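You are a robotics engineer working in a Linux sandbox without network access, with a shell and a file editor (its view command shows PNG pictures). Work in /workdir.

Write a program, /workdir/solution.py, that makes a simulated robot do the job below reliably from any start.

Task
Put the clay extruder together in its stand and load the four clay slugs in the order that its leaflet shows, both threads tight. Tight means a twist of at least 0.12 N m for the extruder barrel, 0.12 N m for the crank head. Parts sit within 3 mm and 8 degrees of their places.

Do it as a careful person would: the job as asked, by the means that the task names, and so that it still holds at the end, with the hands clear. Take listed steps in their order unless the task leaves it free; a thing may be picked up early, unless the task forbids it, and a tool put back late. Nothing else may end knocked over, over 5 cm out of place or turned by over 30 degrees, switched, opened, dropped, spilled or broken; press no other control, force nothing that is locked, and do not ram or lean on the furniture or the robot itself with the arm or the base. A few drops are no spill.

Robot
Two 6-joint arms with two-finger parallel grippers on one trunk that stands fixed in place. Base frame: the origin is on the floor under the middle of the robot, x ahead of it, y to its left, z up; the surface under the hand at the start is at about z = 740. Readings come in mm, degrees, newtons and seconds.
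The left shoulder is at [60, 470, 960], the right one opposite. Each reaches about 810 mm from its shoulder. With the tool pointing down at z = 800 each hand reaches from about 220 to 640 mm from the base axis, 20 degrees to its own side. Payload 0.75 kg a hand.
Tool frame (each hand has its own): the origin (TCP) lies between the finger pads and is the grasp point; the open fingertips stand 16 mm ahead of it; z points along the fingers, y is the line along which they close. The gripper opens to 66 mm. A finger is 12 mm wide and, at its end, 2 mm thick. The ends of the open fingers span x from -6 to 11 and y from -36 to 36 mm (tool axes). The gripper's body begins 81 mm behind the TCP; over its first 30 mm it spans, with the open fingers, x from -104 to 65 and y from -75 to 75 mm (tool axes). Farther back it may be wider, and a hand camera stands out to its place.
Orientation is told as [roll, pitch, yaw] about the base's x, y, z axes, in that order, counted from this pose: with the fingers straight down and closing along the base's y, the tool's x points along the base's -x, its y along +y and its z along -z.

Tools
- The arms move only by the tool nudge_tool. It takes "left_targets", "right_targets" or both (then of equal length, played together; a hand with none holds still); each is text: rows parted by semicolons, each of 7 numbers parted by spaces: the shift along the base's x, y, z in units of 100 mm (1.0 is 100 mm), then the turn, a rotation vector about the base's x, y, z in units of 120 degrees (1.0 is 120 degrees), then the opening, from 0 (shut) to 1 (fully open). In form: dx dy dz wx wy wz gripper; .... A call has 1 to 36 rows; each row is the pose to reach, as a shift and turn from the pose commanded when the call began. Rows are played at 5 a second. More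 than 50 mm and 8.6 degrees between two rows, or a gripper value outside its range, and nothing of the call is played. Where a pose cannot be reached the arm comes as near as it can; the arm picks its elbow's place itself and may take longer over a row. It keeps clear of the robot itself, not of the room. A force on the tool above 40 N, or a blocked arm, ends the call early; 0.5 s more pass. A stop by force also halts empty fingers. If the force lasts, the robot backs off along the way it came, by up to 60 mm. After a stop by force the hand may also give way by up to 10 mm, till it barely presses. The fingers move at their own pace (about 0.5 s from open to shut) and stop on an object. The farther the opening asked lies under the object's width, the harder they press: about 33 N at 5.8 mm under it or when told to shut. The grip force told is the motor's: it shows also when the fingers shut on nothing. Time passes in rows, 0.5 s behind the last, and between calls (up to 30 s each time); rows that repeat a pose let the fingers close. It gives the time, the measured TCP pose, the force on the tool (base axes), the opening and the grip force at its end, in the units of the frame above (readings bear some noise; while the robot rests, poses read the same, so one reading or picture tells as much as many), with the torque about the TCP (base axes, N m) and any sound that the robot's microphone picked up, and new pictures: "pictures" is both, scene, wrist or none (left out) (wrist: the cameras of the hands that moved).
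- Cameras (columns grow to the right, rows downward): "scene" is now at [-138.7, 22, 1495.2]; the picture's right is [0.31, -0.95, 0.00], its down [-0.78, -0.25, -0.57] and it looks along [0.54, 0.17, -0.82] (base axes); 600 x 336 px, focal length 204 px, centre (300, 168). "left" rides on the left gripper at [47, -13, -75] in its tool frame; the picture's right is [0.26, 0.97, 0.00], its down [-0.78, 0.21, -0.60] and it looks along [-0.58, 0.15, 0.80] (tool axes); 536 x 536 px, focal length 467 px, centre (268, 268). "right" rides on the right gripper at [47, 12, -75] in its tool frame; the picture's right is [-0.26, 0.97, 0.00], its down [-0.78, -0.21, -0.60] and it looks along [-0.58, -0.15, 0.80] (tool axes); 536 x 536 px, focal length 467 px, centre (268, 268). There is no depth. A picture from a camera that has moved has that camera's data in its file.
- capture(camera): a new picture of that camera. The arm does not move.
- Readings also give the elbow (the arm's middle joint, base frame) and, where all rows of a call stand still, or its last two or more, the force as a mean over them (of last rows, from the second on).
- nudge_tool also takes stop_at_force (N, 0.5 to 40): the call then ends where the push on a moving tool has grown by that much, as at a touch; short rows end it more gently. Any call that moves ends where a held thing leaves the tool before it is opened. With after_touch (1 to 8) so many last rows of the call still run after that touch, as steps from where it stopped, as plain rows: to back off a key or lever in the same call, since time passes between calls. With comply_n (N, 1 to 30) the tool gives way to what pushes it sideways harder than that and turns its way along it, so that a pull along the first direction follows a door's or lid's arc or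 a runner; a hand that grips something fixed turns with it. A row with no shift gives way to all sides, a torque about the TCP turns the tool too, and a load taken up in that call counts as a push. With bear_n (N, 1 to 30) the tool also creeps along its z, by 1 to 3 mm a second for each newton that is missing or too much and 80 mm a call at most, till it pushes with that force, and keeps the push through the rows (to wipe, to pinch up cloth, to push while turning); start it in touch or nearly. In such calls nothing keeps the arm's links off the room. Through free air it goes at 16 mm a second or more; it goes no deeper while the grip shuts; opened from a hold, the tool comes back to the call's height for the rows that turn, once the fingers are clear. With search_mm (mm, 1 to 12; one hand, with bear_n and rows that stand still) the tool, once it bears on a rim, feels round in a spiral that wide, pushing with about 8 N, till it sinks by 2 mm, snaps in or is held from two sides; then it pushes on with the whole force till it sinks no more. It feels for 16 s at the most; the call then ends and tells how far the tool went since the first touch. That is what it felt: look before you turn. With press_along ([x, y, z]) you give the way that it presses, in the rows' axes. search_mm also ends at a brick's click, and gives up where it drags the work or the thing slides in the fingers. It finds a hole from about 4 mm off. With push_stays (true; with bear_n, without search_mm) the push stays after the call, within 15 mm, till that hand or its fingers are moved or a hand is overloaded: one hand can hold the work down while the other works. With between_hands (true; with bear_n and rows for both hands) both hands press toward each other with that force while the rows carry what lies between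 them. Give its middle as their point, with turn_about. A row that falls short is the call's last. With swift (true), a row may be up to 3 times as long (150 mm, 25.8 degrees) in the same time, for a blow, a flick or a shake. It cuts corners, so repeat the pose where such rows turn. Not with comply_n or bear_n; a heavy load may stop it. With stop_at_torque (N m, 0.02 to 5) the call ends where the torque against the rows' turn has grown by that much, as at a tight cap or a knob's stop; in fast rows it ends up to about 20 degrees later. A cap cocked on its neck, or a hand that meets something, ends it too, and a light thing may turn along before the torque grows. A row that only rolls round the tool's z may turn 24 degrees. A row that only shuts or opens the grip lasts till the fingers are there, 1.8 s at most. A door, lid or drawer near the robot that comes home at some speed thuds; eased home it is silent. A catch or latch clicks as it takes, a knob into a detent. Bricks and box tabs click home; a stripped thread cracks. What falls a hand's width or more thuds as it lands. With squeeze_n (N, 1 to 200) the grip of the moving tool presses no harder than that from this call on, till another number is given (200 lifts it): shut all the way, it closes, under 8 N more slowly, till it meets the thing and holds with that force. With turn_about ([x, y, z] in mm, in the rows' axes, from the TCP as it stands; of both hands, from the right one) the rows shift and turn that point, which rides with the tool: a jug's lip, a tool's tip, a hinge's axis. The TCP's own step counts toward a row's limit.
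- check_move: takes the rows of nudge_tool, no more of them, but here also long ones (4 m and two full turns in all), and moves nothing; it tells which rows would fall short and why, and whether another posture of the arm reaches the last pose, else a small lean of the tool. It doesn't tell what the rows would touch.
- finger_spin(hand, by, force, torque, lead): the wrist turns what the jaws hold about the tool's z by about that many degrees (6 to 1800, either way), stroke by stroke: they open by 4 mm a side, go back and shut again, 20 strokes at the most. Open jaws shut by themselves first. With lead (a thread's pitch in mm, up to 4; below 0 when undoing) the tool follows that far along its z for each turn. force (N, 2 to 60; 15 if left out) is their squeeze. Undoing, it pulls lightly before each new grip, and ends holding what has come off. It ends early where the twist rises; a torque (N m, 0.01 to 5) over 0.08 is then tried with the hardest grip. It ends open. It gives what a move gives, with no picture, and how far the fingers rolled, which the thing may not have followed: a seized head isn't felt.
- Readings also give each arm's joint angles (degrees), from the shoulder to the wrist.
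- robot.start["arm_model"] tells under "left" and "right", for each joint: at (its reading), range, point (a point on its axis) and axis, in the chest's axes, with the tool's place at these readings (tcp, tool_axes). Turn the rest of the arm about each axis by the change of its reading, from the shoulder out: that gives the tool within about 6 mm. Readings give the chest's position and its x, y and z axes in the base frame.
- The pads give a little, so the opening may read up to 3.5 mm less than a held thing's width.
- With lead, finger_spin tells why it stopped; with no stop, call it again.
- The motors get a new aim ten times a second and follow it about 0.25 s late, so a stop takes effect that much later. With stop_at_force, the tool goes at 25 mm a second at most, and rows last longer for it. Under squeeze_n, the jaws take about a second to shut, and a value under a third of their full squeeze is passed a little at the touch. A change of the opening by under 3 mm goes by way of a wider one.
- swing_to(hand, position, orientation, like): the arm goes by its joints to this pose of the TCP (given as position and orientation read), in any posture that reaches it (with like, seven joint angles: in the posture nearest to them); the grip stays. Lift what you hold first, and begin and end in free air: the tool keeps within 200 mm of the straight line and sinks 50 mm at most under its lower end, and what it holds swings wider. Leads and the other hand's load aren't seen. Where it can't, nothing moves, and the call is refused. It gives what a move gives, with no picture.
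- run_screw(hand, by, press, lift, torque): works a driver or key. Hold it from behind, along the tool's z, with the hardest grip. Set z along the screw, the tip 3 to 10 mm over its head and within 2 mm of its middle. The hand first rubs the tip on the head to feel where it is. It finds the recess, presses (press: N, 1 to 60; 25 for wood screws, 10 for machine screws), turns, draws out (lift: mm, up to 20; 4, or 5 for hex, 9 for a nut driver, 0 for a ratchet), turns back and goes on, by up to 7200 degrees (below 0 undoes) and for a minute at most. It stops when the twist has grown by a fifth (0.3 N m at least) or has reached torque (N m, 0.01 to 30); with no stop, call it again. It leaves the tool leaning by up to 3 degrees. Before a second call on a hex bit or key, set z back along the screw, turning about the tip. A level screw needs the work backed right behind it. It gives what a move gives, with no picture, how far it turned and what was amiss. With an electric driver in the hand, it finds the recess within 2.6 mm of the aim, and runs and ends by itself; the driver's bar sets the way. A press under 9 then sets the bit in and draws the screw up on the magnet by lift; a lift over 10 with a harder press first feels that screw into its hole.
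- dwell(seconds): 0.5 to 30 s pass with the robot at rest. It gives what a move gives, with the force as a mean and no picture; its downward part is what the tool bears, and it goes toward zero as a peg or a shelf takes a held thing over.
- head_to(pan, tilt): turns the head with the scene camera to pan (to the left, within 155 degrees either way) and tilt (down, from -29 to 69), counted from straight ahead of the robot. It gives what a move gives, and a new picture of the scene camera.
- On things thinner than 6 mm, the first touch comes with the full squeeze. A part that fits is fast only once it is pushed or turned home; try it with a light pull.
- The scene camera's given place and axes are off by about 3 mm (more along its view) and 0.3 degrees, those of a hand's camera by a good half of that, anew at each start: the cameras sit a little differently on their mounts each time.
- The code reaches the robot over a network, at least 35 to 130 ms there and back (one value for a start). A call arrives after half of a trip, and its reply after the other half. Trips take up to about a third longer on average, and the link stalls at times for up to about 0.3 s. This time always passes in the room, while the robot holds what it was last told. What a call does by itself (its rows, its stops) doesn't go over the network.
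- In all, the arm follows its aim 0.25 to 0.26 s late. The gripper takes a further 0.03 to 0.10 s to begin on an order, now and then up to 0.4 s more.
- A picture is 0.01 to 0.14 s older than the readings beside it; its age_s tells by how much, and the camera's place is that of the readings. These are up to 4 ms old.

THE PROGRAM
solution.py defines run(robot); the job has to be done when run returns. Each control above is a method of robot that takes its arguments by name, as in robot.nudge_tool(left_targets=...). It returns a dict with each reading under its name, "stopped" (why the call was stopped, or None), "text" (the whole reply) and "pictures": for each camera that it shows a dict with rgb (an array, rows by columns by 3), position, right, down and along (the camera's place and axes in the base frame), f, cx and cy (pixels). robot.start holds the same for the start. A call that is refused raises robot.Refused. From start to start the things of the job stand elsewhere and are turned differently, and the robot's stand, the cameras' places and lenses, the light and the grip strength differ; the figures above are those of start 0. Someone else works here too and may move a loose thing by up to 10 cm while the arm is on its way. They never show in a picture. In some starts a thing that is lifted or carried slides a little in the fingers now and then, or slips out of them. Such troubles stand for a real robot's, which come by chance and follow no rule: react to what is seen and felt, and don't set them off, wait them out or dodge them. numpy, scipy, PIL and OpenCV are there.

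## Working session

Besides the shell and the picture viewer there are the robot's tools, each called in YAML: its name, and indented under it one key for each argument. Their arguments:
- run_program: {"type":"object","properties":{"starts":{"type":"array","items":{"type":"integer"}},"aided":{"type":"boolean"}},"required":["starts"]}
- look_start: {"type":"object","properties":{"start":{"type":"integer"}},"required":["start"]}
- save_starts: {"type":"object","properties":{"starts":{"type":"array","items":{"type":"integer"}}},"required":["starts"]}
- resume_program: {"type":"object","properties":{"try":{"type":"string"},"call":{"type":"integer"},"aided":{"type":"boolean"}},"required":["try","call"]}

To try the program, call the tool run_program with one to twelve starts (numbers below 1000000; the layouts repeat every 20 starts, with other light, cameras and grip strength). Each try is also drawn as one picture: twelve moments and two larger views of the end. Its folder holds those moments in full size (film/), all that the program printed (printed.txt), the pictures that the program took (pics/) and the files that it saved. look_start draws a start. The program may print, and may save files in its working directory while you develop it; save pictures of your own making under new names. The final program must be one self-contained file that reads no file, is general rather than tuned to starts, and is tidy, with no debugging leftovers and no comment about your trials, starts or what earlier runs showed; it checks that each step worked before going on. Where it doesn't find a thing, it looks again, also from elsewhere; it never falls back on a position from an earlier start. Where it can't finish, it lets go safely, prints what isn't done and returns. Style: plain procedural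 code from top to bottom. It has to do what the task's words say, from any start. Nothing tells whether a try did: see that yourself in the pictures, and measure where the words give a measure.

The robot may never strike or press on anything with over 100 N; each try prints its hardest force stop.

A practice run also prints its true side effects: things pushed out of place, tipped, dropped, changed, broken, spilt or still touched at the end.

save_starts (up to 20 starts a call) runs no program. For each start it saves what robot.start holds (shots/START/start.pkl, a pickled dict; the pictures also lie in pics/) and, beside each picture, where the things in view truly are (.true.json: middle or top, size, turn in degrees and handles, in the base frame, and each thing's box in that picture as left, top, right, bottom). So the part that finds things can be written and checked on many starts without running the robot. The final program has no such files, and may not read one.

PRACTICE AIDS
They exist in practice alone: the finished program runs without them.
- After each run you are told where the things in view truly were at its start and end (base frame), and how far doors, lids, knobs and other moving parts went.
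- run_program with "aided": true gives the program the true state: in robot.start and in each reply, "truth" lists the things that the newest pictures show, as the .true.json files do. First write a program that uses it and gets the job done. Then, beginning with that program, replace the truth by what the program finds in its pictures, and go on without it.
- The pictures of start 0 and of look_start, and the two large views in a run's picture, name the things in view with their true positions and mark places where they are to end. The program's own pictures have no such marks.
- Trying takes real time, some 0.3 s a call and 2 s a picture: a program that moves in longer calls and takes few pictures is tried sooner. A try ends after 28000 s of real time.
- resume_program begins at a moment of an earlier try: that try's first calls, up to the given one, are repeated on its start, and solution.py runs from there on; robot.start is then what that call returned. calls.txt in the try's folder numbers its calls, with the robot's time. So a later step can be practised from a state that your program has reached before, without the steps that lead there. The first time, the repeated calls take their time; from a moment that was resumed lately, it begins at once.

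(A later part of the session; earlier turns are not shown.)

resume_program:
  try: "022_start137"
  call: 135

```text
start 137: the program ran to its end; ended at 487 s after 148 calls; force stops 0; side effects: none; picture: runs/025_start137/film.png
truly, at the start (base frame, mm): extruder nozzle middle [284.0, -110.0, 749.0], turned 69.0 degrees; die disc middle [380.0, -232.0, 757.0], turned -109.0 degrees; purple clay slug middle [519.0, -51.0, 747.0], turned 174.0 degrees; white clay slug middle [478.0, 200.0, 747.0], turned -57.0 degrees; pink clay slug middle [334.0, 46.0, 747.0], turned -67.0 degrees; black clay slug middle [460.0, 117.0, 747.0], turned -64.0 degrees; brass piston middle [342.0, 146.0, 748.0], turned -1.0 degrees; extruder barrel middle [528.0, -93.0, 783.0], turned 1.0 degrees; crank head middle [415.0, 123.0, 779.0], turned -1.0 degrees; label middle [393.0, 323.0, 802.0], turned -90.0 degrees; label stand middle [395.0, 323.0, 771.0], turned -90.0 degrees; die rest middle [380.0, -232.0, 747.0], turned -109.0 degrees; extruder stand middle [425.0, -15.0, 765.0], turned -90.0 degrees; pink mailer right inner wall middle [343.0, 413.0, 741.0], turned to -0.0 degrees (shut 90.0, open 0.0); oval teal stone middle [365.0, -335.0, 745.0], turned -90.0 degrees; pink mailer right wall top middle [343.0, 444.0, 741.0], turned to -0.0 degrees (shut 90.0, open 0.0)
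truly, at the end (base frame, mm): extruder nozzle middle [425.0, -15.0, 791.0], turned 30.0 degrees; die disc middle [425.0, -15.0, 788.0], turned -85.0 degrees; white clay slug middle [478.0, 200.0, 747.0], turned -57.0 degrees; pink clay slug middle [334.0, 46.0, 747.0], turned -67.0 degrees; black clay slug middle [460.0, 117.0, 747.0], turned -64.0 degrees; brass piston middle [342.0, 146.0, 748.0], turned -1.0 degrees; extruder barrel middle [528.0, -93.0, 783.0], turned 1.0 degrees; crank head middle [415.0, 123.0, 779.0], turned -1.0 degrees; die rest middle [380.0, -232.0, 747.0], turned -109.0 degrees; extruder stand middle [425.0, -15.0, 765.0], turned -90.0 degrees; oval teal stone middle [365.0, -335.0, 745.0], turned -90.0 degrees; label middle [393.0, 323.0, 802.0], turned -90.0 degrees; pink mailer right outer wall middle [343.0, 475.0, 741.0], turned to -0.0 degrees (shut 90.0, open 0.0); pink mailer right wall top middle [343.0, 444.0, 741.0], turned to -0.0 degrees (shut 90.0, open 0.0); pink mailer right inner wall middle [343.0, 413.0, 741.0], turned to -0.0 degrees (shut 90.0, open 0.0); pink mailer right front ear middle [265.0, 484.0, 741.0], turned to -0.0 degrees (shut 90.0, open 0.0)
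truly, parts that move: pink mailer right inner wall turns from 90 (shut) to 0 (open) degrees: -0 at the start, -0 to -0 on the way, -0 at the end; pink mailer right wall top turns from 90 (shut) to 0 (open) degrees: -0 at the start, -0 to -0 on the way, -0 at the end; pink mailer right outer wall turns from 90 (shut) to 0 (open) degrees: -0 at the start, -0 to -0 on the way, -0 at the end; pink mailer right front ear turns from 90 (shut) to 0 (open) degrees: -0 at the start, -0 to -0 on the way, -0 at the end; pink mailer right back ear turns from 90 (shut) to 0 (open) degrees: 0 at the start, 0 to 0 on the way, 0 at the end; pink mailer right lid wing turns from 90 (shut) to 0 (open) degrees: 0 at the start, 0 to 0 on the way, 0 at the end
A elbow 44 mean [-0.2 -0.3 -1.2] sd [0.6 0.6 1.2] max [1.4 1.3 3.8] late rms [0.2 0.2 0.4]
B elbow 44 mean [-0.8 -1.4 -0.5] sd [0.3 0.4 1.5] max [1.4 1.9 2.9] late rms [0.1 0.1 0.2]
C elbow 44 mean [-0.8 -0.4 -0.3] sd [0.6 0.7 2.5] max [1.8 1.5 5.8] late rms [0.1 0.1 0.1]
D elbow 44 mean [-0.4 -0.4  0.4] sd [0.6 0.6 1.8] max [1.5 1.3 2.5] late rms [0.1 0.1 0.1]
A elbow 80 mean [-0.9 -0.2  0.3] sd [0.7 1.  0.7] max [1.8 1.6 1.2] late rms [0.1 0.2 0.1]
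B elbow 80 mean [-0.5 -0.2 -0.6] sd [0.6 0.8 1.3] max [1.5 1.7 2.2] late rms [0.  0.  0.1]
C elbow 80 mean [-1.1 -1.  -0.7] sd [0.5 0.5 1.6] max [1.9 1.7 2.5] late rms [0.1 0.1 0.1]
D elbow 80 mean [-0.7 -1.   0.5] sd [0.9 0.9 1.2] max [2.6 2.3 2. ] late rms [0.1 0.1 0.1]
```

```bash
cd /workdir; ls dev dev/src; wc -l dev/src/*.py; cat dev/src/00_head.py dev/src/10_parts.py dev/src/20_fit.py
```

```text
dev:
an1.py
an10.py
an11.py
an12.py
an13.py
an14.py
an15.py
an16.py
an18.py
an18b.py
an19.py
an2.py
an20.py
an21.py
an22.py
an23.py
an24.py
an25.py
an26.py
an27.py
an3.py
an30.py
an31.py
an32.pkl
an32.py
an4.py
an5.py
an6.py
an7.py
an8.py
an9.py
build.py
calfit.py
calib.pkl
calls.py
cj.py
cl.py
crop.py
dbg.py
e1.py
e2.py
e3.py
e4.py
e_survey.py
ed.py
exp1.py
exp2.py
exp3.py
fing.py
fingerfit.py
kin.py
lg.sh
mont.py
ov.py
p30.py
partfit.py
partfit2.py
plot.py
shapefit.py
show.py
src
src_v1
standfit.py
standfit2.py
standposes.pkl
t.py
t_leaf.py
t_plan.py
t_plan2.py
t_scene.py
table.py
vis0.py
x_ck.py
x_settle.py
zoom.py
zoom2.py

dev/src:
00_head.py
10_parts.py
20_fit.py
25_spot.py
30_arm.py
35_clear.py
40_see.py
50_find.py
60_handle.py
65_check.py
70_screw.py
80_run.py
   96 dev/src/00_head.py
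   54 dev/src/10_parts.py
  137 dev/src/20_fit.py
  133 dev/src/25_spot.py
  202 dev/src/30_arm.py
  104 dev/src/35_clear.py
  135 dev/src/40_see.py
  118 dev/src/50_find.py
  195 dev/src/60_handle.py
   84 dev/src/65_check.py
   84 dev/src/70_screw.py
   64 dev/src/80_run.py
 1406 total
"""Put the clay extruder together in its stand, load the slugs, and tighten both threads.

Lengths are in mm and angles in degrees. A pose is a rotation matrix R and a position p.
The arms are soft and their readings are off, so every target is measured with the hand's own
camera, by fitting the known shapes to its picture, and the hand is then steered to it in small steps.
"""
import contextlib
import itertools

import cv2
import numpy as np
from scipy.spatial import ConvexHull
from scipy.spatial.transform import Rotation

TABLE = 740.0
UP = np.array([0.0, 0.0, 1.0])
DOWN = np.diag([-1.0, 1.0, -1.0])


class Trouble(Exception):
    """A step did not work."""


# ---------------------------------------------------------------- geometry

def turn(vector):
    """The rotation matrix of a rotation vector."""
    return cv2.Rodrigues(np.radians(np.asarray(vector, float)))[0]


def turn_of(matrix):
    """The rotation vector of a rotation matrix."""
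    return Rotation.from_matrix(matrix).as_rotvec(degrees=True)


def heading(vector):
    return np.degrees(np.arctan2(vector[1], vector[0]))


def lean(R):
    """The angle between a frame's z axis and the vertical."""
    return np.degrees(np.arccos(np.clip(R[2, 2], -1, 1)))


def wrapped(angle, period=360.0):
    return (angle + period / 2) % period - period / 2


def pointing(yaw, tilt):
    """A tool orientation: fingers down, swung forward by tilt, then turned about the vertical by yaw."""
    return turn(UP * yaw) @ turn([0, -tilt, 0]) @ DOWN


def loop(radius, z, sides=36):
    """A closed level polygon round the z axis; with six sides, its flats face along x."""
    angles = (np.arange(sides + 1) + 0.5) * 2 * np.pi / sides
    radius = radius / np.cos(np.pi / sides) if sides == 6 else radius
    return np.c_[radius * np.cos(angles), radius * np.sin(angles), np.full(sides + 1, float(z))]


def lathe(profile, sides=36):
    """The corners of a convex solid with this profile of (radius, height) pairs."""
    return np.vstack([loop(radius, z, sides)[:-1] for radius, z in profile])


def cylinder(radius, low, high, bevel=0.0, sides=36):
    """The corners of an upright cylinder or prism with bevelled ends."""
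    return lathe([(radius - bevel, low), (radius, low + bevel), (radius, high - bevel), (radius - bevel, high)], sides)


def box(low, high, bevel=0.0):
    """The corners of a box with bevelled edges."""
    signs = np.array(list(itertools.product((-1, 1), repeat=3)))
    middle, half = (np.array(high) + low) / 2, (np.array(high) - low) / 2
    return np.vstack([middle + signs * (half - bevel + bevel * axis) for axis in np.eye(3)])


def make_shape(solids, creases=(), sunk=0.0):
    """A shape: convex solids, and lines on them that show as edges, up to `sunk` below their tops."""
    lowered = [np.c_[points[:, :2], np.minimum(points[:, 2], points[:, 2].max() - sunk)] for points in solids]
    planes = [np.unique(ConvexHull(points).equations.round(4), axis=0) for points in lowered]
    return dict(solids=list(solids), creases=list(creases), planes=planes)


def placed(shape, R, p):
    return dict(solids=[points @ R.T + p for points in shape["solids"]],
                creases=[points @ R.T + p for points in shape["creases"]],
                planes=[np.c_[planes[:, :3] @ R.T, planes[:, 3] - planes[:, :3] @ R.T @ p] for planes in shape["planes"]])


def raised(shape, z):
    return placed(shape, np.eye(3), UP * z)


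def joined(shapes):
    return {key: [item for shape in shapes for item in shape[key]] for key in ("solids", "creases", "planes")}


# ---------------------------------------------------------------- the things of the job

STAND = make_shape([box([-54.6, -75, -1.1], [54.6, 75, 13.9], 1.4), lathe([(23.1, 35.8), (23.1, 50.75)], 6),
                    box([22, -14, 13], [46.6, 14, 51], 2)],
                   [loop(17.85, 50.75, 6), loop(16.4, 49.6, 6), loop(23.1, 50.75, 6)], 1.6)
NOZZLE = make_shape([cylinder(15.87, 0, 18, 0.9, 6)], [loop(13.05, 16.7), loop(14.3, 18)], 1.5)
DIE = make_shape([cylinder(12.3, 0, 4, 0.7)], [loop(2.7, 4, 4)], 0.5)
BARREL = make_shape([cylinder(12.6, 0, 85, 0.7), cylinder(14.9, 50.2, 68.6)], [loop(11.2, 85), loop(14.9, 68.6)], 1.0)
SLUG = make_shape([cylinder(9.2, 0, 15, 1.2)], [loop(9.1, 13.9)], 0.7)
PISTON = make_shape([cylinder(9.3, 0, 16, 1.0)], [loop(8.4, 16)], 1.2)
CRANK = make_shape([cylinder(16.87, 0, 18.2, 1.0), cylinder(3.95, 17, 70, 0, 16), cylinder(6.4, 66.4, 79.4, 0.8, 20)]
                   + [cylinder(*size)[:, [0, 2, 1]] + UP * 73 for size in
                      ((2.65, -30, 30, 0, 12), (4.8, 27.6, 37, 1, 16), (4.8, -37, -27.6, 1, 16))])

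# The leaflet's frame has its origin in the middle of its foot. A place on it is (0, to the left, up the page).
PAGE = turn([0, 30, 0])
LEAFLET = make_shape([box([0, -210, 2], [1, 210, 305]) @ PAGE.T],
                     [np.array([[0, -106, 17], [0, -197, 17], [0, -197, 84], [0, -106, 84], [0, -106, 17]]) @ PAGE.T])
SLUG_ICONS = [(0, left, 175) for left in (110, 10, -90, -190)]

# Colours as tints: the logarithms of red to green, blue to green and brightness, against the background.
TINTS = dict(purple=(0.24, 0.73, -0.2), pink=(0.8, 0.5, -0.12), white=(0.09, 0.08, 0.3), black=(0, 0.03, -0.5),
             brass=(0.21, -0.47, -0.22), blue=(-0.48, 0.52, -0.4), brown=(0.31, -0.08, -0.33), teal=(-0.09, 0.06, -0.07))
SLUG_COLOURS = ("purple", "white", "pink", "black")

# What else may stand about: something small, and the neighbours' leaflets on both sides of the job's own.
SMALL_THING = cylinder(13, 0, 17)
NEIGHBOURS = make_shape([box([0, y, 0], [60, y + 500, 305]) @ PAGE.T for y in (-780, 280)])

# marks: what shows from afar, as (colour or None for any, height, radius, weight).
# grip: the height on the part that goes between the pads, and where that lies in the tool's frame (x, z).
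# twist: the same for screwing the part in. width: its width at the grip. squeeze and weight are in N.
# period: the pads may close along the part's x axis and at every multiple of this angle from it; 0 for any angle.
# entering: how deep it is lowered into the mouth, the least depth that shows it went in, and how hard it is pressed.
# rest, seat: the height of its foot over the table when it is put in, and when it is home; loose parts have neither.
PARTS = {
    "nozzle": dict(shape=NOZZLE, height=18, width=32, grip=(10, 3, 16), period=60, squeeze=30, weight=0.2,
                   entering=(7.5, 4, 2), rest=42, seat=42, marks=[("blue", 11, 18, 1.0)]),
    "die": dict(shape=DIE, height=4, width=24.6, grip=(-0.3, 3, 16), period=0, squeeze=15, weight=0.1,
                entering=(0, 0, 0), marks=[("brown", 3, 26, 1.6)]),
    "barrel": dict(shape=BARREL, height=85, width=25.2, grip=(24, 3, 10), twist=(59, 0, 5), period=0, squeeze=35,
                   weight=0.4, entering=(6, 2, 1), rest=55.5, seat=50.7,
                   marks=[("black", 55, 14, 0.7), (None, 84, 12, 0.3), (None, 8, 13, 0.5), (None, -25, 10, -0.3)]),
    "piston": dict(shape=PISTON, height=16, width=18.6, grip=(8.5, 3, 16), period=0, squeeze=20, weight=0.3,
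                   entering=(5.5, 2.5, 1), marks=[("brass", 9, 11, 1.0)]),
    "crank": dict(shape=CRANK, height=79, width=34, grip=(10, 3, 11), twist=(9, 0, 11), period=180, squeeze=35,
                  weight=0.5, entering=(6, 2, 1), rest=130, seat=125.5,
                  marks=[("blue", 9, 18, 0.8), (None, 45, 5, 0.5), (None, 73, 8, 0.3)]),
}
PARTS.update({colour: dict(shape=SLUG, height=15, width=18.4, grip=(8, 3, 16), period=0, squeeze=12, weight=0.1,
                           entering=(5.5, 2.5, 1), marks=[(colour, 9, 11, 1.0)]) for colour in SLUG_COLOURS})
TALL_PARTS = ("crank", "barrel")


# ---------------------------------------------------------------- fitting shapes to pictures

def project(view, points):
    """Pixel coordinates of base-frame points."""
    local = (np.asarray(points, float) - view["p"]) @ view["R"]
    return local[..., :2] / np.maximum(local[..., 2:], 1.0) * view["f"] + view["c"]


def at_height(view, pixels, z):
    """The base-frame points at height z that lie behind these pixels."""
    flat = (np.asarray(pixels, float) - view["c"]) / view["f"]
    rays = np.concatenate([flat, np.ones_like(flat[..., :1])], -1) @ view["R"].T
    return view["p"] + rays * (z - view["p"][2]) / np.minimum(rays[..., 2:], -1e-3)


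def sample(image, pixels):
    pixels = np.asarray(pixels, np.float32)
    return cv2.remap(image, pixels[..., 0], pixels[..., 1], cv2.INTER_LINEAR, borderMode=cv2.BORDER_REPLICATE)


def visible(view, pixels):
    """Which pixels lie inside the picture and are not covered by the hand or its load."""
    rows, columns = view["covered"].shape
    u, v = np.round(pixels).astype(int).T
    inside = (u > 3) & (v > 3) & (u < columns - 4) & (v < rows - 4)
    return inside & (view["covered"][np.clip(v, 0, rows - 1), np.clip(u, 0, columns - 1)] == 0)


def outlines(view, shape, R, p):
    """The lines of a shape that may show as edges: each solid's silhouette, then the creases."""
    lines = []
    for points in shape["solids"]:
        order = cv2.convexHull(project(view, points @ R.T + p).astype(np.float32), returnPoints=False)[:, 0]
        lines.append(points[np.append(order, order[0])])
    return lines + shape["creases"]


def edge_points(view, shape, R, p, spacing=4.0):
    """Visible points along a shape's edges: in its own frame, in pixels, their normals, and their lines."""
    points, normals, owners = [], [], []
    for owner, line in enumerate(outlines(view, shape, R, p)):
        steps = np.diff(project(view, line @ R.T + p), axis=0)
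        lengths = np.linalg.norm(steps, axis=1) + 1e-9
        ends = np.cumsum(lengths)
        along = np.arange(spacing / 2, min(ends[-1], 4000.0), spacing)
        k = np.searchsorted(ends, along)
        points.append(line[k + 1] - (line[k + 1] - line[k]) * ((ends[k] - along) / lengths[k])[:, None])
        normals.append(steps[k][:, ::-1] * [1, -1] / lengths[k, None])
        owners.append(np.full(len(k), owner))
    points, normals, owners = np.vstack(points), np.vstack(normals), np.concatenate(owners)
    pixels = project(view, points @ R.T + p)
    keep = visible(view, pixels)
    points, pixels, normals, owners = points[keep], pixels[keep], normals[keep], owners[keep]
    to_eye = R.T @ (view["p"] - p) - points
    keep = np.ones(len(points), bool)
    for planes in shape["planes"]:
        facing = to_eye @ planes[:, :3].T
        cross = -(points @ planes[:, :3].T + planes[:, 3] + 0.15) / np.where(np.abs(facing) < 1e-9, 1e-9, facing)
        keep &= np.where(facing < 0, cross, 0).max(1).clip(0) >= np.where(facing >= 0, cross, 1).min(1)
    return points[keep], pixels[keep], normals[keep], owners[keep]


def edge_profiles(view, pixels, normals, reach):
    """Offsets along each normal, and how clear an edge lies at each of them (0 to 1)."""
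    offsets = np.arange(-reach - 1.5, reach + 1.6, 0.5)
    line = pixels[:, None] + offsets[None, :, None] * normals[:, None]
    sideways = normals[:, None, ::-1] * [1, -1]
    colour = sum(sample(view["smooth"], line + k * sideways) for k in (-1.5, 0.0, 1.5)) / 3
    change = np.linalg.norm(colour[:, 4:] - colour[:, :-4], axis=2)
    before, middle, after = change[:, :-2], change[:, 1:-1], change[:, 2:]
    peak = (middle >= before) & (middle > after)
    shift = 0.25 * (before - after) / np.minimum(before - 2 * middle + after, -1e-6)
    contrast = middle / (colour[:, 3:-3].mean(2) + 25)
    return offsets[3:-3] + np.where(peak, shift, 0), peak * contrast ** 2 / (contrast ** 2 + 0.12 ** 2)


def best_shift(view, pixels, normals, reach):
    """The shift in pixels that lays the most edge points on edges."""
    offsets, clear = edge_profiles(view, pixels, normals, int(reach * 1.5))
    clear = cv2.GaussianBlur(clear.astype(np.float32), (11, 1), 2.5)
    grid = np.arange(-reach, reach + 0.1, 1.5)
    shifts = np.stack(np.meshgrid(grid, grid), -1).reshape(-1, 2)
    index = np.round(shifts @ normals.T * 2 + (clear.shape[1] - 1) / 2).astype(int)
    score = clear[np.arange(len(pixels)), index.clip(0, clear.shape[1] - 1)].sum(1)
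    return shifts[np.argmax(score * (1 - 0.1 * (shifts ** 2).sum(1) / reach ** 2))]


def fit_shape(view, shape, R, p, spread, search=0):
    """Move a shape from the pose R, p until its edges lie on those of the picture.

    spread: how far the pose may be off (mm along, then degrees about, the base axes).
    search: how many pixels off it may be at first.
    Gives the pose, the share of edge points that met an edge, their number, and the covariance.
    """
    R_given, p_given = R, np.array(p, float)
    p = p_given.copy()
    spread = np.maximum(spread, 1e-3)
    prior = np.diag(1.0 / spread ** 2)
    result = dict(R=R, p=p, share=0.0, count=0, cov=np.linalg.inv(prior))
    for reach, widths in ((search, ()), (8, (4, 3, 2)), (5, (2, 1.5, 1)), (3, (1, 0.8, 0.7))):
        points, pixels, normals, _ = edge_points(view, shape, R, p)
        if len(points) < 12:
            return result
        if not widths:
            if reach:
                middle = R @ points.mean(0) + p
                slope = (project(view, middle + np.diag(spread[:3])) - project(view, middle)).T
                p = p + spread[:3] * (np.linalg.pinv(slope) @ best_shift(view, pixels, normals, reach))
            continue
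        offsets, clear = edge_profiles(view, pixels, normals, reach)
        for width in np.repeat(widths, 2):
            arms = points @ R.T
            local = (arms + p - view["p"]) @ view["R"]
            flat = local[:, :2] / local[:, 2:]
            moved = ((flat * view["f"] + view["c"] - pixels) * normals).sum(1)
            slope = np.c_[normals, -(flat * normals).sum(1)] * view["f"] / local[:, 2:] @ view["R"].T
            jacobian = np.c_[slope, np.radians(np.cross(arms, slope))]
            gaps = offsets - moved[:, None]
            match = clear * np.exp(-0.5 * (gaps / width) ** 2)
            total = match.sum(1) + 1e-9
            weight = total / (total + 0.25) / (4 * width ** 2)
            information = jacobian.T * weight @ jacobian + prior
            drift = np.r_[p - p_given, turn_of(R @ R_given.T)]
            step = np.linalg.solve(information, jacobian.T @ (weight * (match * gaps).sum(1) / total) - prior @ drift)
            R, p = turn(step[3:]) @ R, p + step[:3]
    met = (clear * (np.abs(gaps) < 1.3)).max(1)
    return dict(R=R, p=p, share=float(np.minimum(2 * met, 1).mean()), count=len(points), cov=np.linalg.inv(information))


def cover(view, shape, R, p, margin=5):
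    """Mark the part of the picture that a shape hides."""
    for points in shape["solids"]:
        hull = cv2.convexHull(project(view, points @ R.T + p).clip(-9000, 9000).astype(np.int32))
        cv2.fillConvexPoly(view["covered"], hull, 1)
        cv2.polylines(view["covered"], [hull], True, 1, 2 * margin)
```

```bash
cd /workdir; cat dev/src/25_spot.py dev/src/30_arm.py
```

```text
# ---------------------------------------------------------------- finding things by their colours

CELL = 2.0
GRID = np.stack(np.meshgrid(np.arange(120, 780, CELL), np.arange(-560, 560, CELL), indexing="ij"), -1)


def make_view(picture):
    left, _, right = np.linalg.svd(np.array([picture["right"], picture["down"], picture["along"]]).T)
    rgb = np.asarray(picture["rgb"], np.float32)
    return dict(R=left @ right, p=np.array(picture["position"], float), f=picture["f"],
                c=np.array([picture["cx"], picture["cy"]]) - 0.5, smooth=cv2.GaussianBlur(rgb, (0, 0), 0.6),
                covered=np.zeros(rgb.shape[:2], np.uint8))


def tints_of(colours, background):
    """Tints against a background colour. Darkness counts for less, since shade darkens everything."""
    red, green, blue = np.moveaxis(np.log((colours + 8) / (background + 8)), -1, 0)
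    brightness = (red + green + blue) / 3
    return np.stack([red - green, blue - green, np.maximum(brightness, 0.35 * brightness)], -1).astype(np.float32)


def likeness(tints, colour):
    """How much of a colour each tint holds, from 0 to 1; for None, how much it stands out at all."""
    if colour is None:
        return np.clip(np.linalg.norm(tints, axis=-1) / 0.2 - 0.3, 0, 1)
    wanted = np.array(TINTS[colour], np.float32)
    along = tints @ wanted / (wanted @ wanted)
    across = np.linalg.norm(tints - along[..., None] * wanted, axis=-1)
    return np.clip(along, 0, 1) * np.exp(-(across / (0.05 + 0.3 * np.linalg.norm(wanted))) ** 2)


def from_above(view, image, height):
    """An image of this view redrawn over the grid, as it would be if all lay at this height over the table."""
    pixels = project(view, np.dstack([GRID, np.full(GRID.shape[:2], TABLE + height)]))
    seen = visible(view, pixels.reshape(-1, 2)).reshape(GRID.shape[:2])
    return sample(image, pixels), seen


def table_tints(view, area):
    """The picture's tints against the table, whose colour is the usual one in this area of the grid."""
    colours, seen = from_above(view, view["smooth"], 0)
    colours = colours[seen & area] if (seen & area).any() else view["smooth"].reshape(-1, 3)
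    return tints_of(view["smooth"], np.median(colours, axis=0))


def standing_out(view, image, height, radius):
    """For each grid cell, by how much an image is higher in a disc there than in the ring round it."""
    values, seen = from_above(view, image, height)
    steps = np.arange(-int((radius + 12) / CELL), int((radius + 12) / CELL) + 1) * CELL
    distance = np.hypot(*np.meshgrid(steps, steps))
    disc, ring = distance <= 0.8 * radius, (distance > radius + 4) & (distance <= radius + 12)
    return cv2.filter2D((values * seen).astype(np.float32), -1, disc / disc.sum() - ring / ring.sum())


def peaks(scores, least, count):
    """The highest separate peaks of a score over the grid, as (score, place on the table)."""
    tops = np.argwhere((scores > least) & (scores == cv2.dilate(scores, np.ones((13, 13), np.uint8))))
    found = [(float(scores[row, column]), np.append(GRID[row, column], TABLE)) for row, column in tops]
    return sorted(found, key=lambda peak: -peak[0])[:count]


def work_area(stand, leaflet):
    """1 over the table round the stand, fading outwards; 0 at its socket and behind the leaflet's foot."""
    before_leaflet = (GRID - leaflet[1][:2]) @ leaflet[0][:2, 0] < -6
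    local = np.abs((GRID - stand[1][:2]) @ stand[0][:2, :2])
    fading = np.clip(1 - np.maximum(local[..., 1] - 285, 0) / 150, 0.3, 1)
    return (fading * before_leaflet * (local.max(2) < 420) * (local.max(2) > 25)).astype(np.float32)


def spot(job, view, name):
    """Where the picture shows something like this part, as (score, place), the best first."""
    tints = table_tints(view, job["area"] == 1)
    scores = [weight * standing_out(view, likeness(tints, colour), height, radius)
              for colour, height, radius, weight in PARTS[name]["marks"]]
    return peaks(sum(scores) * (scores[0] > 0.06) * job["area"], 0.12, 4)


def find_stand(view):
    """The stand's pose from afar, or None."""
    teal = from_above(view, likeness(table_tints(view, np.abs(GRID - [420, 0]).max(2) < 170), "teal"), 14)[0]
    scores = 2 * cv2.blur(teal, (70, 50)) - cv2.blur(teal, (100, 80))
    fits = [fit_shape(view, STAND, turn(UP * yaw), place, [15, 15, 2, 0.2, 0.2, 10], 4)
            for _, place in peaks(scores, 0.15, 2) for yaw in range(-45, 46, 15)]
    best = max(fits, key=lambda fit: fit["share"], default=None)
    return (turn(UP * heading(best["R"][:, 0])), np.append(best["p"][:2], TABLE)) if best and best["share"] > 0.45 else None


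def find_leaflet(view, stand):
    """The pose of the leaflet behind the stand, or None. Its two dark green drawings tell it from others."""
    dark = [(0, left, up) for left in (-113, -128, -175, -190) for up in (24, 50, 77)] + [(0, 170, 215), (0, 130, 212)]
    paper = [(0, left, up) for left in (-98, -20, 20, 80, 120, 180) for up in (24, 50, 77)] + [(0, -130, 8), (0, -180, 8)]
    brightness = np.log(view["smooth"].mean(2) + 8)
    places = stand + np.array(list(itertools.product(range(80, 320, 5), range(-160, 160, 5), [0])))
    trials = []
    for R in (turn(UP * yaw) for yaw in range(-30, 31, 4)):
        light, shade = (sample(brightness, project(view, places[:, None] + np.array(marks) @ (R @ PAGE).T))
                        for marks in (paper, dark))
        scores = light.mean(1) - light.std(1) - shade.mean(1) - shade.std(1) / 2
        trials.append((scores.max(), R, places[scores.argmax()]))
    fits = [fit_shape(view, LEAFLET, R, p, [10, 10, 3, 0.3, 0.3, 4]) for _, R, p in sorted(trials, key=lambda t: -t[0])[:4]]
    best = max(fits, key=lambda fit: fit["share"])
    return (best["R"], best["p"]) if best["share"] > 0.7 else None


def read_order(view, leaflet):
    """The slugs' colours as the leaflet's steps 5 to 8 show them, or None if that isn't clear."""
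    R, p = leaflet

    def colours_at(places):
        return sample(view["smooth"], project(view, p + np.array(places) @ (R @ PAGE).T)[None])[0]

    patch = np.array(list(itertools.product([0], range(-5, 6), range(-5, 6))))
    shown = []
    for icon in SLUG_ICONS:
        paper = np.median(colours_at(patch + icon + [0, 5, -28]), axis=0)
        red, blue, brightness = tints_of(colours_at(patch + icon), paper).mean(0)
        shown.append("pink" if red > 0.17 else "purple" if blue > 0.13 else "black" if brightness < -0.17 else "white")
    return shown if sorted(shown) == sorted(SLUG_COLOURS) else None


def clutter(job, view):
    """Whatever stands about, as (corners, R, p): low things for small spots, high ones for larger dark patches."""
    tints = table_tints(view, job["area"] == 1)
    spots = standing_out(view, likeness(tints, None), 8, 12) * (job["area"] > 0)
    found = [(SMALL_THING, np.eye(3), place) for _, place in peaks(spots, 0.45, 40)]
    dark, seen = from_above(view, (tints[..., 2] < -0.22).astype(np.uint8), 0)
    dark = cv2.morphologyEx(dark * seen, cv2.MORPH_OPEN, np.ones((5, 5), np.uint8))
    for column, row, width, depth, _ in cv2.connectedComponentsWithStats(dark)[2][1:]:
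        if 60 < CELL * min(depth, width) and CELL * max(depth, width) < 170:
            found.append((box([0, 0, 0], [CELL * depth, CELL * width, 65]), np.eye(3), np.append(GRID[row, column], TABLE)))
    return found


# ---------------------------------------------------------------- the arms

JOINT_AXES = np.eye(3)[[2, 1, 1, 0, 1, 0]]
LINK_TO_TOOL = np.array([[0.0, 0.0, 1.0], [0.0, 1.0, 0.0], [-1.0, 0.0, 0.0]])
STIFFNESS = np.array([1.4, 1.4, 2.5, 0.5, 0.7, 0.25])  # of the joints, in N m a degree
FULL_OPENING = 66.0
HAND_BOX = box([-58, -75, -205], [65, 75, -50])


def new_arm(start, side):
    model = start["arm_model"][side]
    shoulder, elbow, wrist, tool = (np.array(point) for point in
                                    (model["point"][1], model["point"][3], model["point"][5], model["tcp"]))
    lengths = np.linalg.norm([elbow - shoulder, wrist - elbow, tool - wrist], axis=1)
    arm = dict(side=side, shoulder=shoulder + start["chest position"], lengths=lengths, offsets=np.zeros(6),
               trim=np.zeros(6), asked=FULL_OPENING, camera=None, load=None, aim=None)
    take_readings(arm, start)
    return arm


def take_readings(arm, reply):
    side = arm["side"]
    R = Rotation.from_euler("xyz", reply[side + "_orientation"], degrees=True).as_matrix() @ DOWN
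    arm.update(read=(R, np.array(reply[side + "_position"])), opening=reply[side + "_opening"], reply=reply)


def forward(arm, angles):
    """The tool's pose at these joint angles, and how it changes with each of them."""
    upper, fore, hand = arm["lengths"]
    R, p, axes, points = np.eye(3), arm["shoulder"], [], []
    for angle, axis, length in zip(angles, JOINT_AXES, (0, upper, fore, 0, hand, 0)):
        axes.append(R @ axis)
        points.append(p)
        R = R @ turn(axis * angle)
        p = p + R[:, 0] * length
    return R @ LINK_TO_TOOL, p, np.vstack([np.radians(np.cross(axes, p - points)).T, np.transpose(axes)])


def inverse(arm, R, p):
    """The joint angles for a pose, elbow up: swing, shoulder, elbow, forearm roll, wrist, hand roll."""
    upper, fore, hand = arm["lengths"]
    wrist = p - hand * R[:, 2] - arm["shoulder"]
    reach = np.linalg.norm(wrist)
    cosines = [(a * a + reach ** 2 - b * b) / (2 * a * reach) for a, b in ((upper, fore), (fore, upper))]
    at_shoulder, at_wrist = np.degrees(np.arccos(np.clip(cosines, -1, 1)))
    rise = np.degrees(np.arcsin(wrist[2] / reach))
    rest = turn([0, rise - at_wrist, 0]) @ turn(-UP * heading(wrist)) @ R @ LINK_TO_TOOL.T
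    return np.array([heading(wrist), -rise - at_shoulder, at_shoulder + at_wrist, heading([-rest[2, 0], rest[1, 0]]),
                     np.degrees(np.arccos(np.clip(rest[0, 0], -1, 1))), heading([rest[0, 2], rest[0, 1]])])


def error_at(arm, R, p):
    """How far the tool truly lies from this reading: a shift and a rotation vector."""
    error = forward(arm, inverse(arm, R, p))[2] @ arm["offsets"]
    return error[:3], error[3:]


def tool_pose(arm):
    """The tool's true pose, as far as the calibration tells it."""
    R, p = arm["read"]
    shift, twist = error_at(arm, R, p)
    return turn(twist) @ R, p + shift


def joints_for(arm, R, p):
    """The joint readings at which the tool truly has this pose."""
    shift, twist = error_at(arm, R, p)
    return inverse(arm, turn(-twist) @ R, p - shift)


def trunk_room(arm, R, p):
    """How far the hand keeps in front of the robot's own base, or above it."""
    if p[0] > 400:
        return np.inf
    R, p, _ = forward(arm, joints_for(arm, R, p))
    return max((HAND_BOX @ R.T + p)[:, 0].min() - 152, p[2] - 890)


def slack(arm, R, p):
    """How far a pose keeps off the base (mm), a stretched elbow, a straight wrist and the joints' limits (degrees)."""
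    _, shoulder, elbow, forearm, wrist, hand = inverse(arm, R, p)
    return min(-12 - shoulder, elbow - 16, 150 - elbow, 85 - abs(forearm), wrist - 18, 120 - wrist, 168 - abs(hand),
               trunk_room(arm, R, p))


def command_for(arm, angles, senses=0.0, press=0.0):
    """The pose to command for these joint readings, while the joints move in these senses (-1, 0 or 1).

    It makes up for sag, friction and the load's weight, and has the tool press down so hard (N).
    """
    R, p, jacobian = forward(arm, angles)
    lever = np.linalg.norm((p - 100 * R[:, 2] - arm["shoulder"])[:2]) / 1000
    sag = np.array([0, 3.26 * lever - 0.16, 0.33, 0, 0, 0])
    friction = np.array([0.16, 0.48 + 1.59 * lever, 0.5, 0.15, 0.27, 0.16])
    lift = (PARTS[arm["load"]["name"]]["weight"] if arm["load"] else 0.0) - press
    return forward(arm, angles - sag + senses * friction + arm["trim"] + lift * np.degrees(jacobian[2]) / 1000 / STIFFNESS)[:2]


def take_over(job, arm):
    """Have the arm hold the pose that it has, or one just above. After this its commanded pose is known exactly."""
    robot, side = job["robot"], arm["side"]
    arm["trim"] = np.zeros(6)
    for lift in (0, 15, 40):
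        R, p = command_for(arm, inverse(arm, *lifted(arm, arm["read"], arm["read"][1][2] + lift)))
        orientation = Rotation.from_matrix(R @ DOWN).as_euler("xyz", degrees=True)
        try:
            take_readings(arm, robot.swing_to(hand=side, position=p.tolist(), orientation=orientation.tolist(),
                                              like=list(arm["reply"][side + "_joint angles"])))
        except robot.Refused:
            continue
        arm["aim"] = R, p
        return
    raise Trouble(f"the {side} arm doesn't take its orders")


def play(job, arm, poses, opening=None, **options):
    """Command the tool through these poses, one a row. Gives why the robot stopped, or None."""
    arm["asked"] = arm["asked"] if opening is None else min(opening, FULL_OPENING)
    for first in range(0, len(poses), 36):
        R_aim, p_aim = arm["aim"]
        rows = [[*(p - p_aim) / 100, *turn_of(R @ R_aim.T) / 120, arm["asked"] / FULL_OPENING]
                for R, p in poses[first:first + 36]]
        targets = {arm["side"] + "_targets": "; ".join(" ".join(f"{value:.6f}" for value in row) for row in rows)}
        reply = job["robot"].nudge_tool(**targets, **options)
        take_readings(arm, reply)
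        if reply["stopped"] or "out of reach" in reply["text"]:
            take_over(job, arm)
            return reply["stopped"] or "out of reach"
        arm["aim"] = poses[first + len(rows) - 1]
    return None


def move(job, arm, poses, opening=None, **options):
    """Play poses where nothing should stop the arm."""
    stopped = play(job, arm, poses, opening, **options)
    if stopped:
        raise Trouble(f"the {arm['side']} arm was stopped: {stopped}")


def spaced(pose_at, step):
    """Poses along a way from 0 to 1, eased at both ends, at most `step` mm and 8 degrees apart."""
    count = 1
    while True:
        shares = np.linspace(0, 1, count + 1)
        poses = [pose_at(share) for share in 0.4 * shares + 0.6 * shares ** 2 * (3 - 2 * shares)]
        longest = max(max(np.linalg.norm(q - p) / step, np.linalg.norm(turn_of(S @ R.T)) / 8)
                      for (R, p), (S, q) in zip(poses, poses[1:]))
        if longest <= 1:
            return poses[1:]
        count = int(count * longest) + 1


def straight(start, end, step=30.0):
    twist = turn_of(end[0] @ start[0].T)
    return spaced(lambda share: (turn(twist * share) @ start[0], start[1] + (end[1] - start[1]) * share), step)


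def by_joints(arm, start, end, step=45.0):
    first, last = inverse(arm, *start), inverse(arm, *end)
    return spaced(lambda share: forward(arm, first + (last - first) * share)[:2], step)


def commands(arm, way, press=0.0):
    """The poses to command so that the tool truly goes through those of a way, and then rests without creeping."""
    last, senses, poses = inverse(arm, *arm["read"]), np.zeros(6), [arm["aim"]]
    for pose in way:
        angles = joints_for(arm, *pose)
        moving = np.abs(angles - last) > 0.06
        senses[moving], last[moving] = np.sign(angles - last)[moving], angles[moving]
        poses += straight(poses[-1], command_for(arm, angles, senses, press), 48.0)
    return poses[1:] + poses[-1:] + straight(poses[-1], command_for(arm, angles, 0.0, press), 48.0)


def glide(job, arm, R, p, step=12.0, press=0.0):
    """Move the tool straight to a pose."""
    move(job, arm, commands(arm, straight(tool_pose(arm), (R, p), step), press))


def steer(job, arm, R, p, near=1.0, level=1.5):
    """Move the tool to a pose in free air, and correct it till it is within `near` sideways and `level` in height."""
    for attempt in range(8):
        R_now, p_now = tool_pose(arm)
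        miss = p - p_now
        if np.linalg.norm(miss[:2]) < near and abs(miss[2]) < level and np.linalg.norm(turn_of(R @ R_now.T)) < near:
            return
        if attempt > 1 and np.linalg.norm(miss) > 9:
            raise Trouble(f"something is in the {arm['side']} hand's way")
        glide(job, arm, R, p)
        arm["trim"] = arm["trim"] + 0.4 * (joints_for(arm, R, p) - inverse(arm, *arm["read"]))


def press_down(job, arm, R, p, hardest):
    """Lower the tool to a pose, pressing up to so hard (N) where it meets something. Gives how far above it stays."""
    press, gap = 0.0, tool_pose(arm)[1][2] - p[2]
    while press <= hardest and gap > 0.8:
        glide(job, arm, R, p + UP * max(gap - 4, 0), 2.0, press)
        before, gap = gap, tool_pose(arm)[1][2] - p[2]
        if before - gap < 0.7:
            press += max(0.5, press)
    return gap
```

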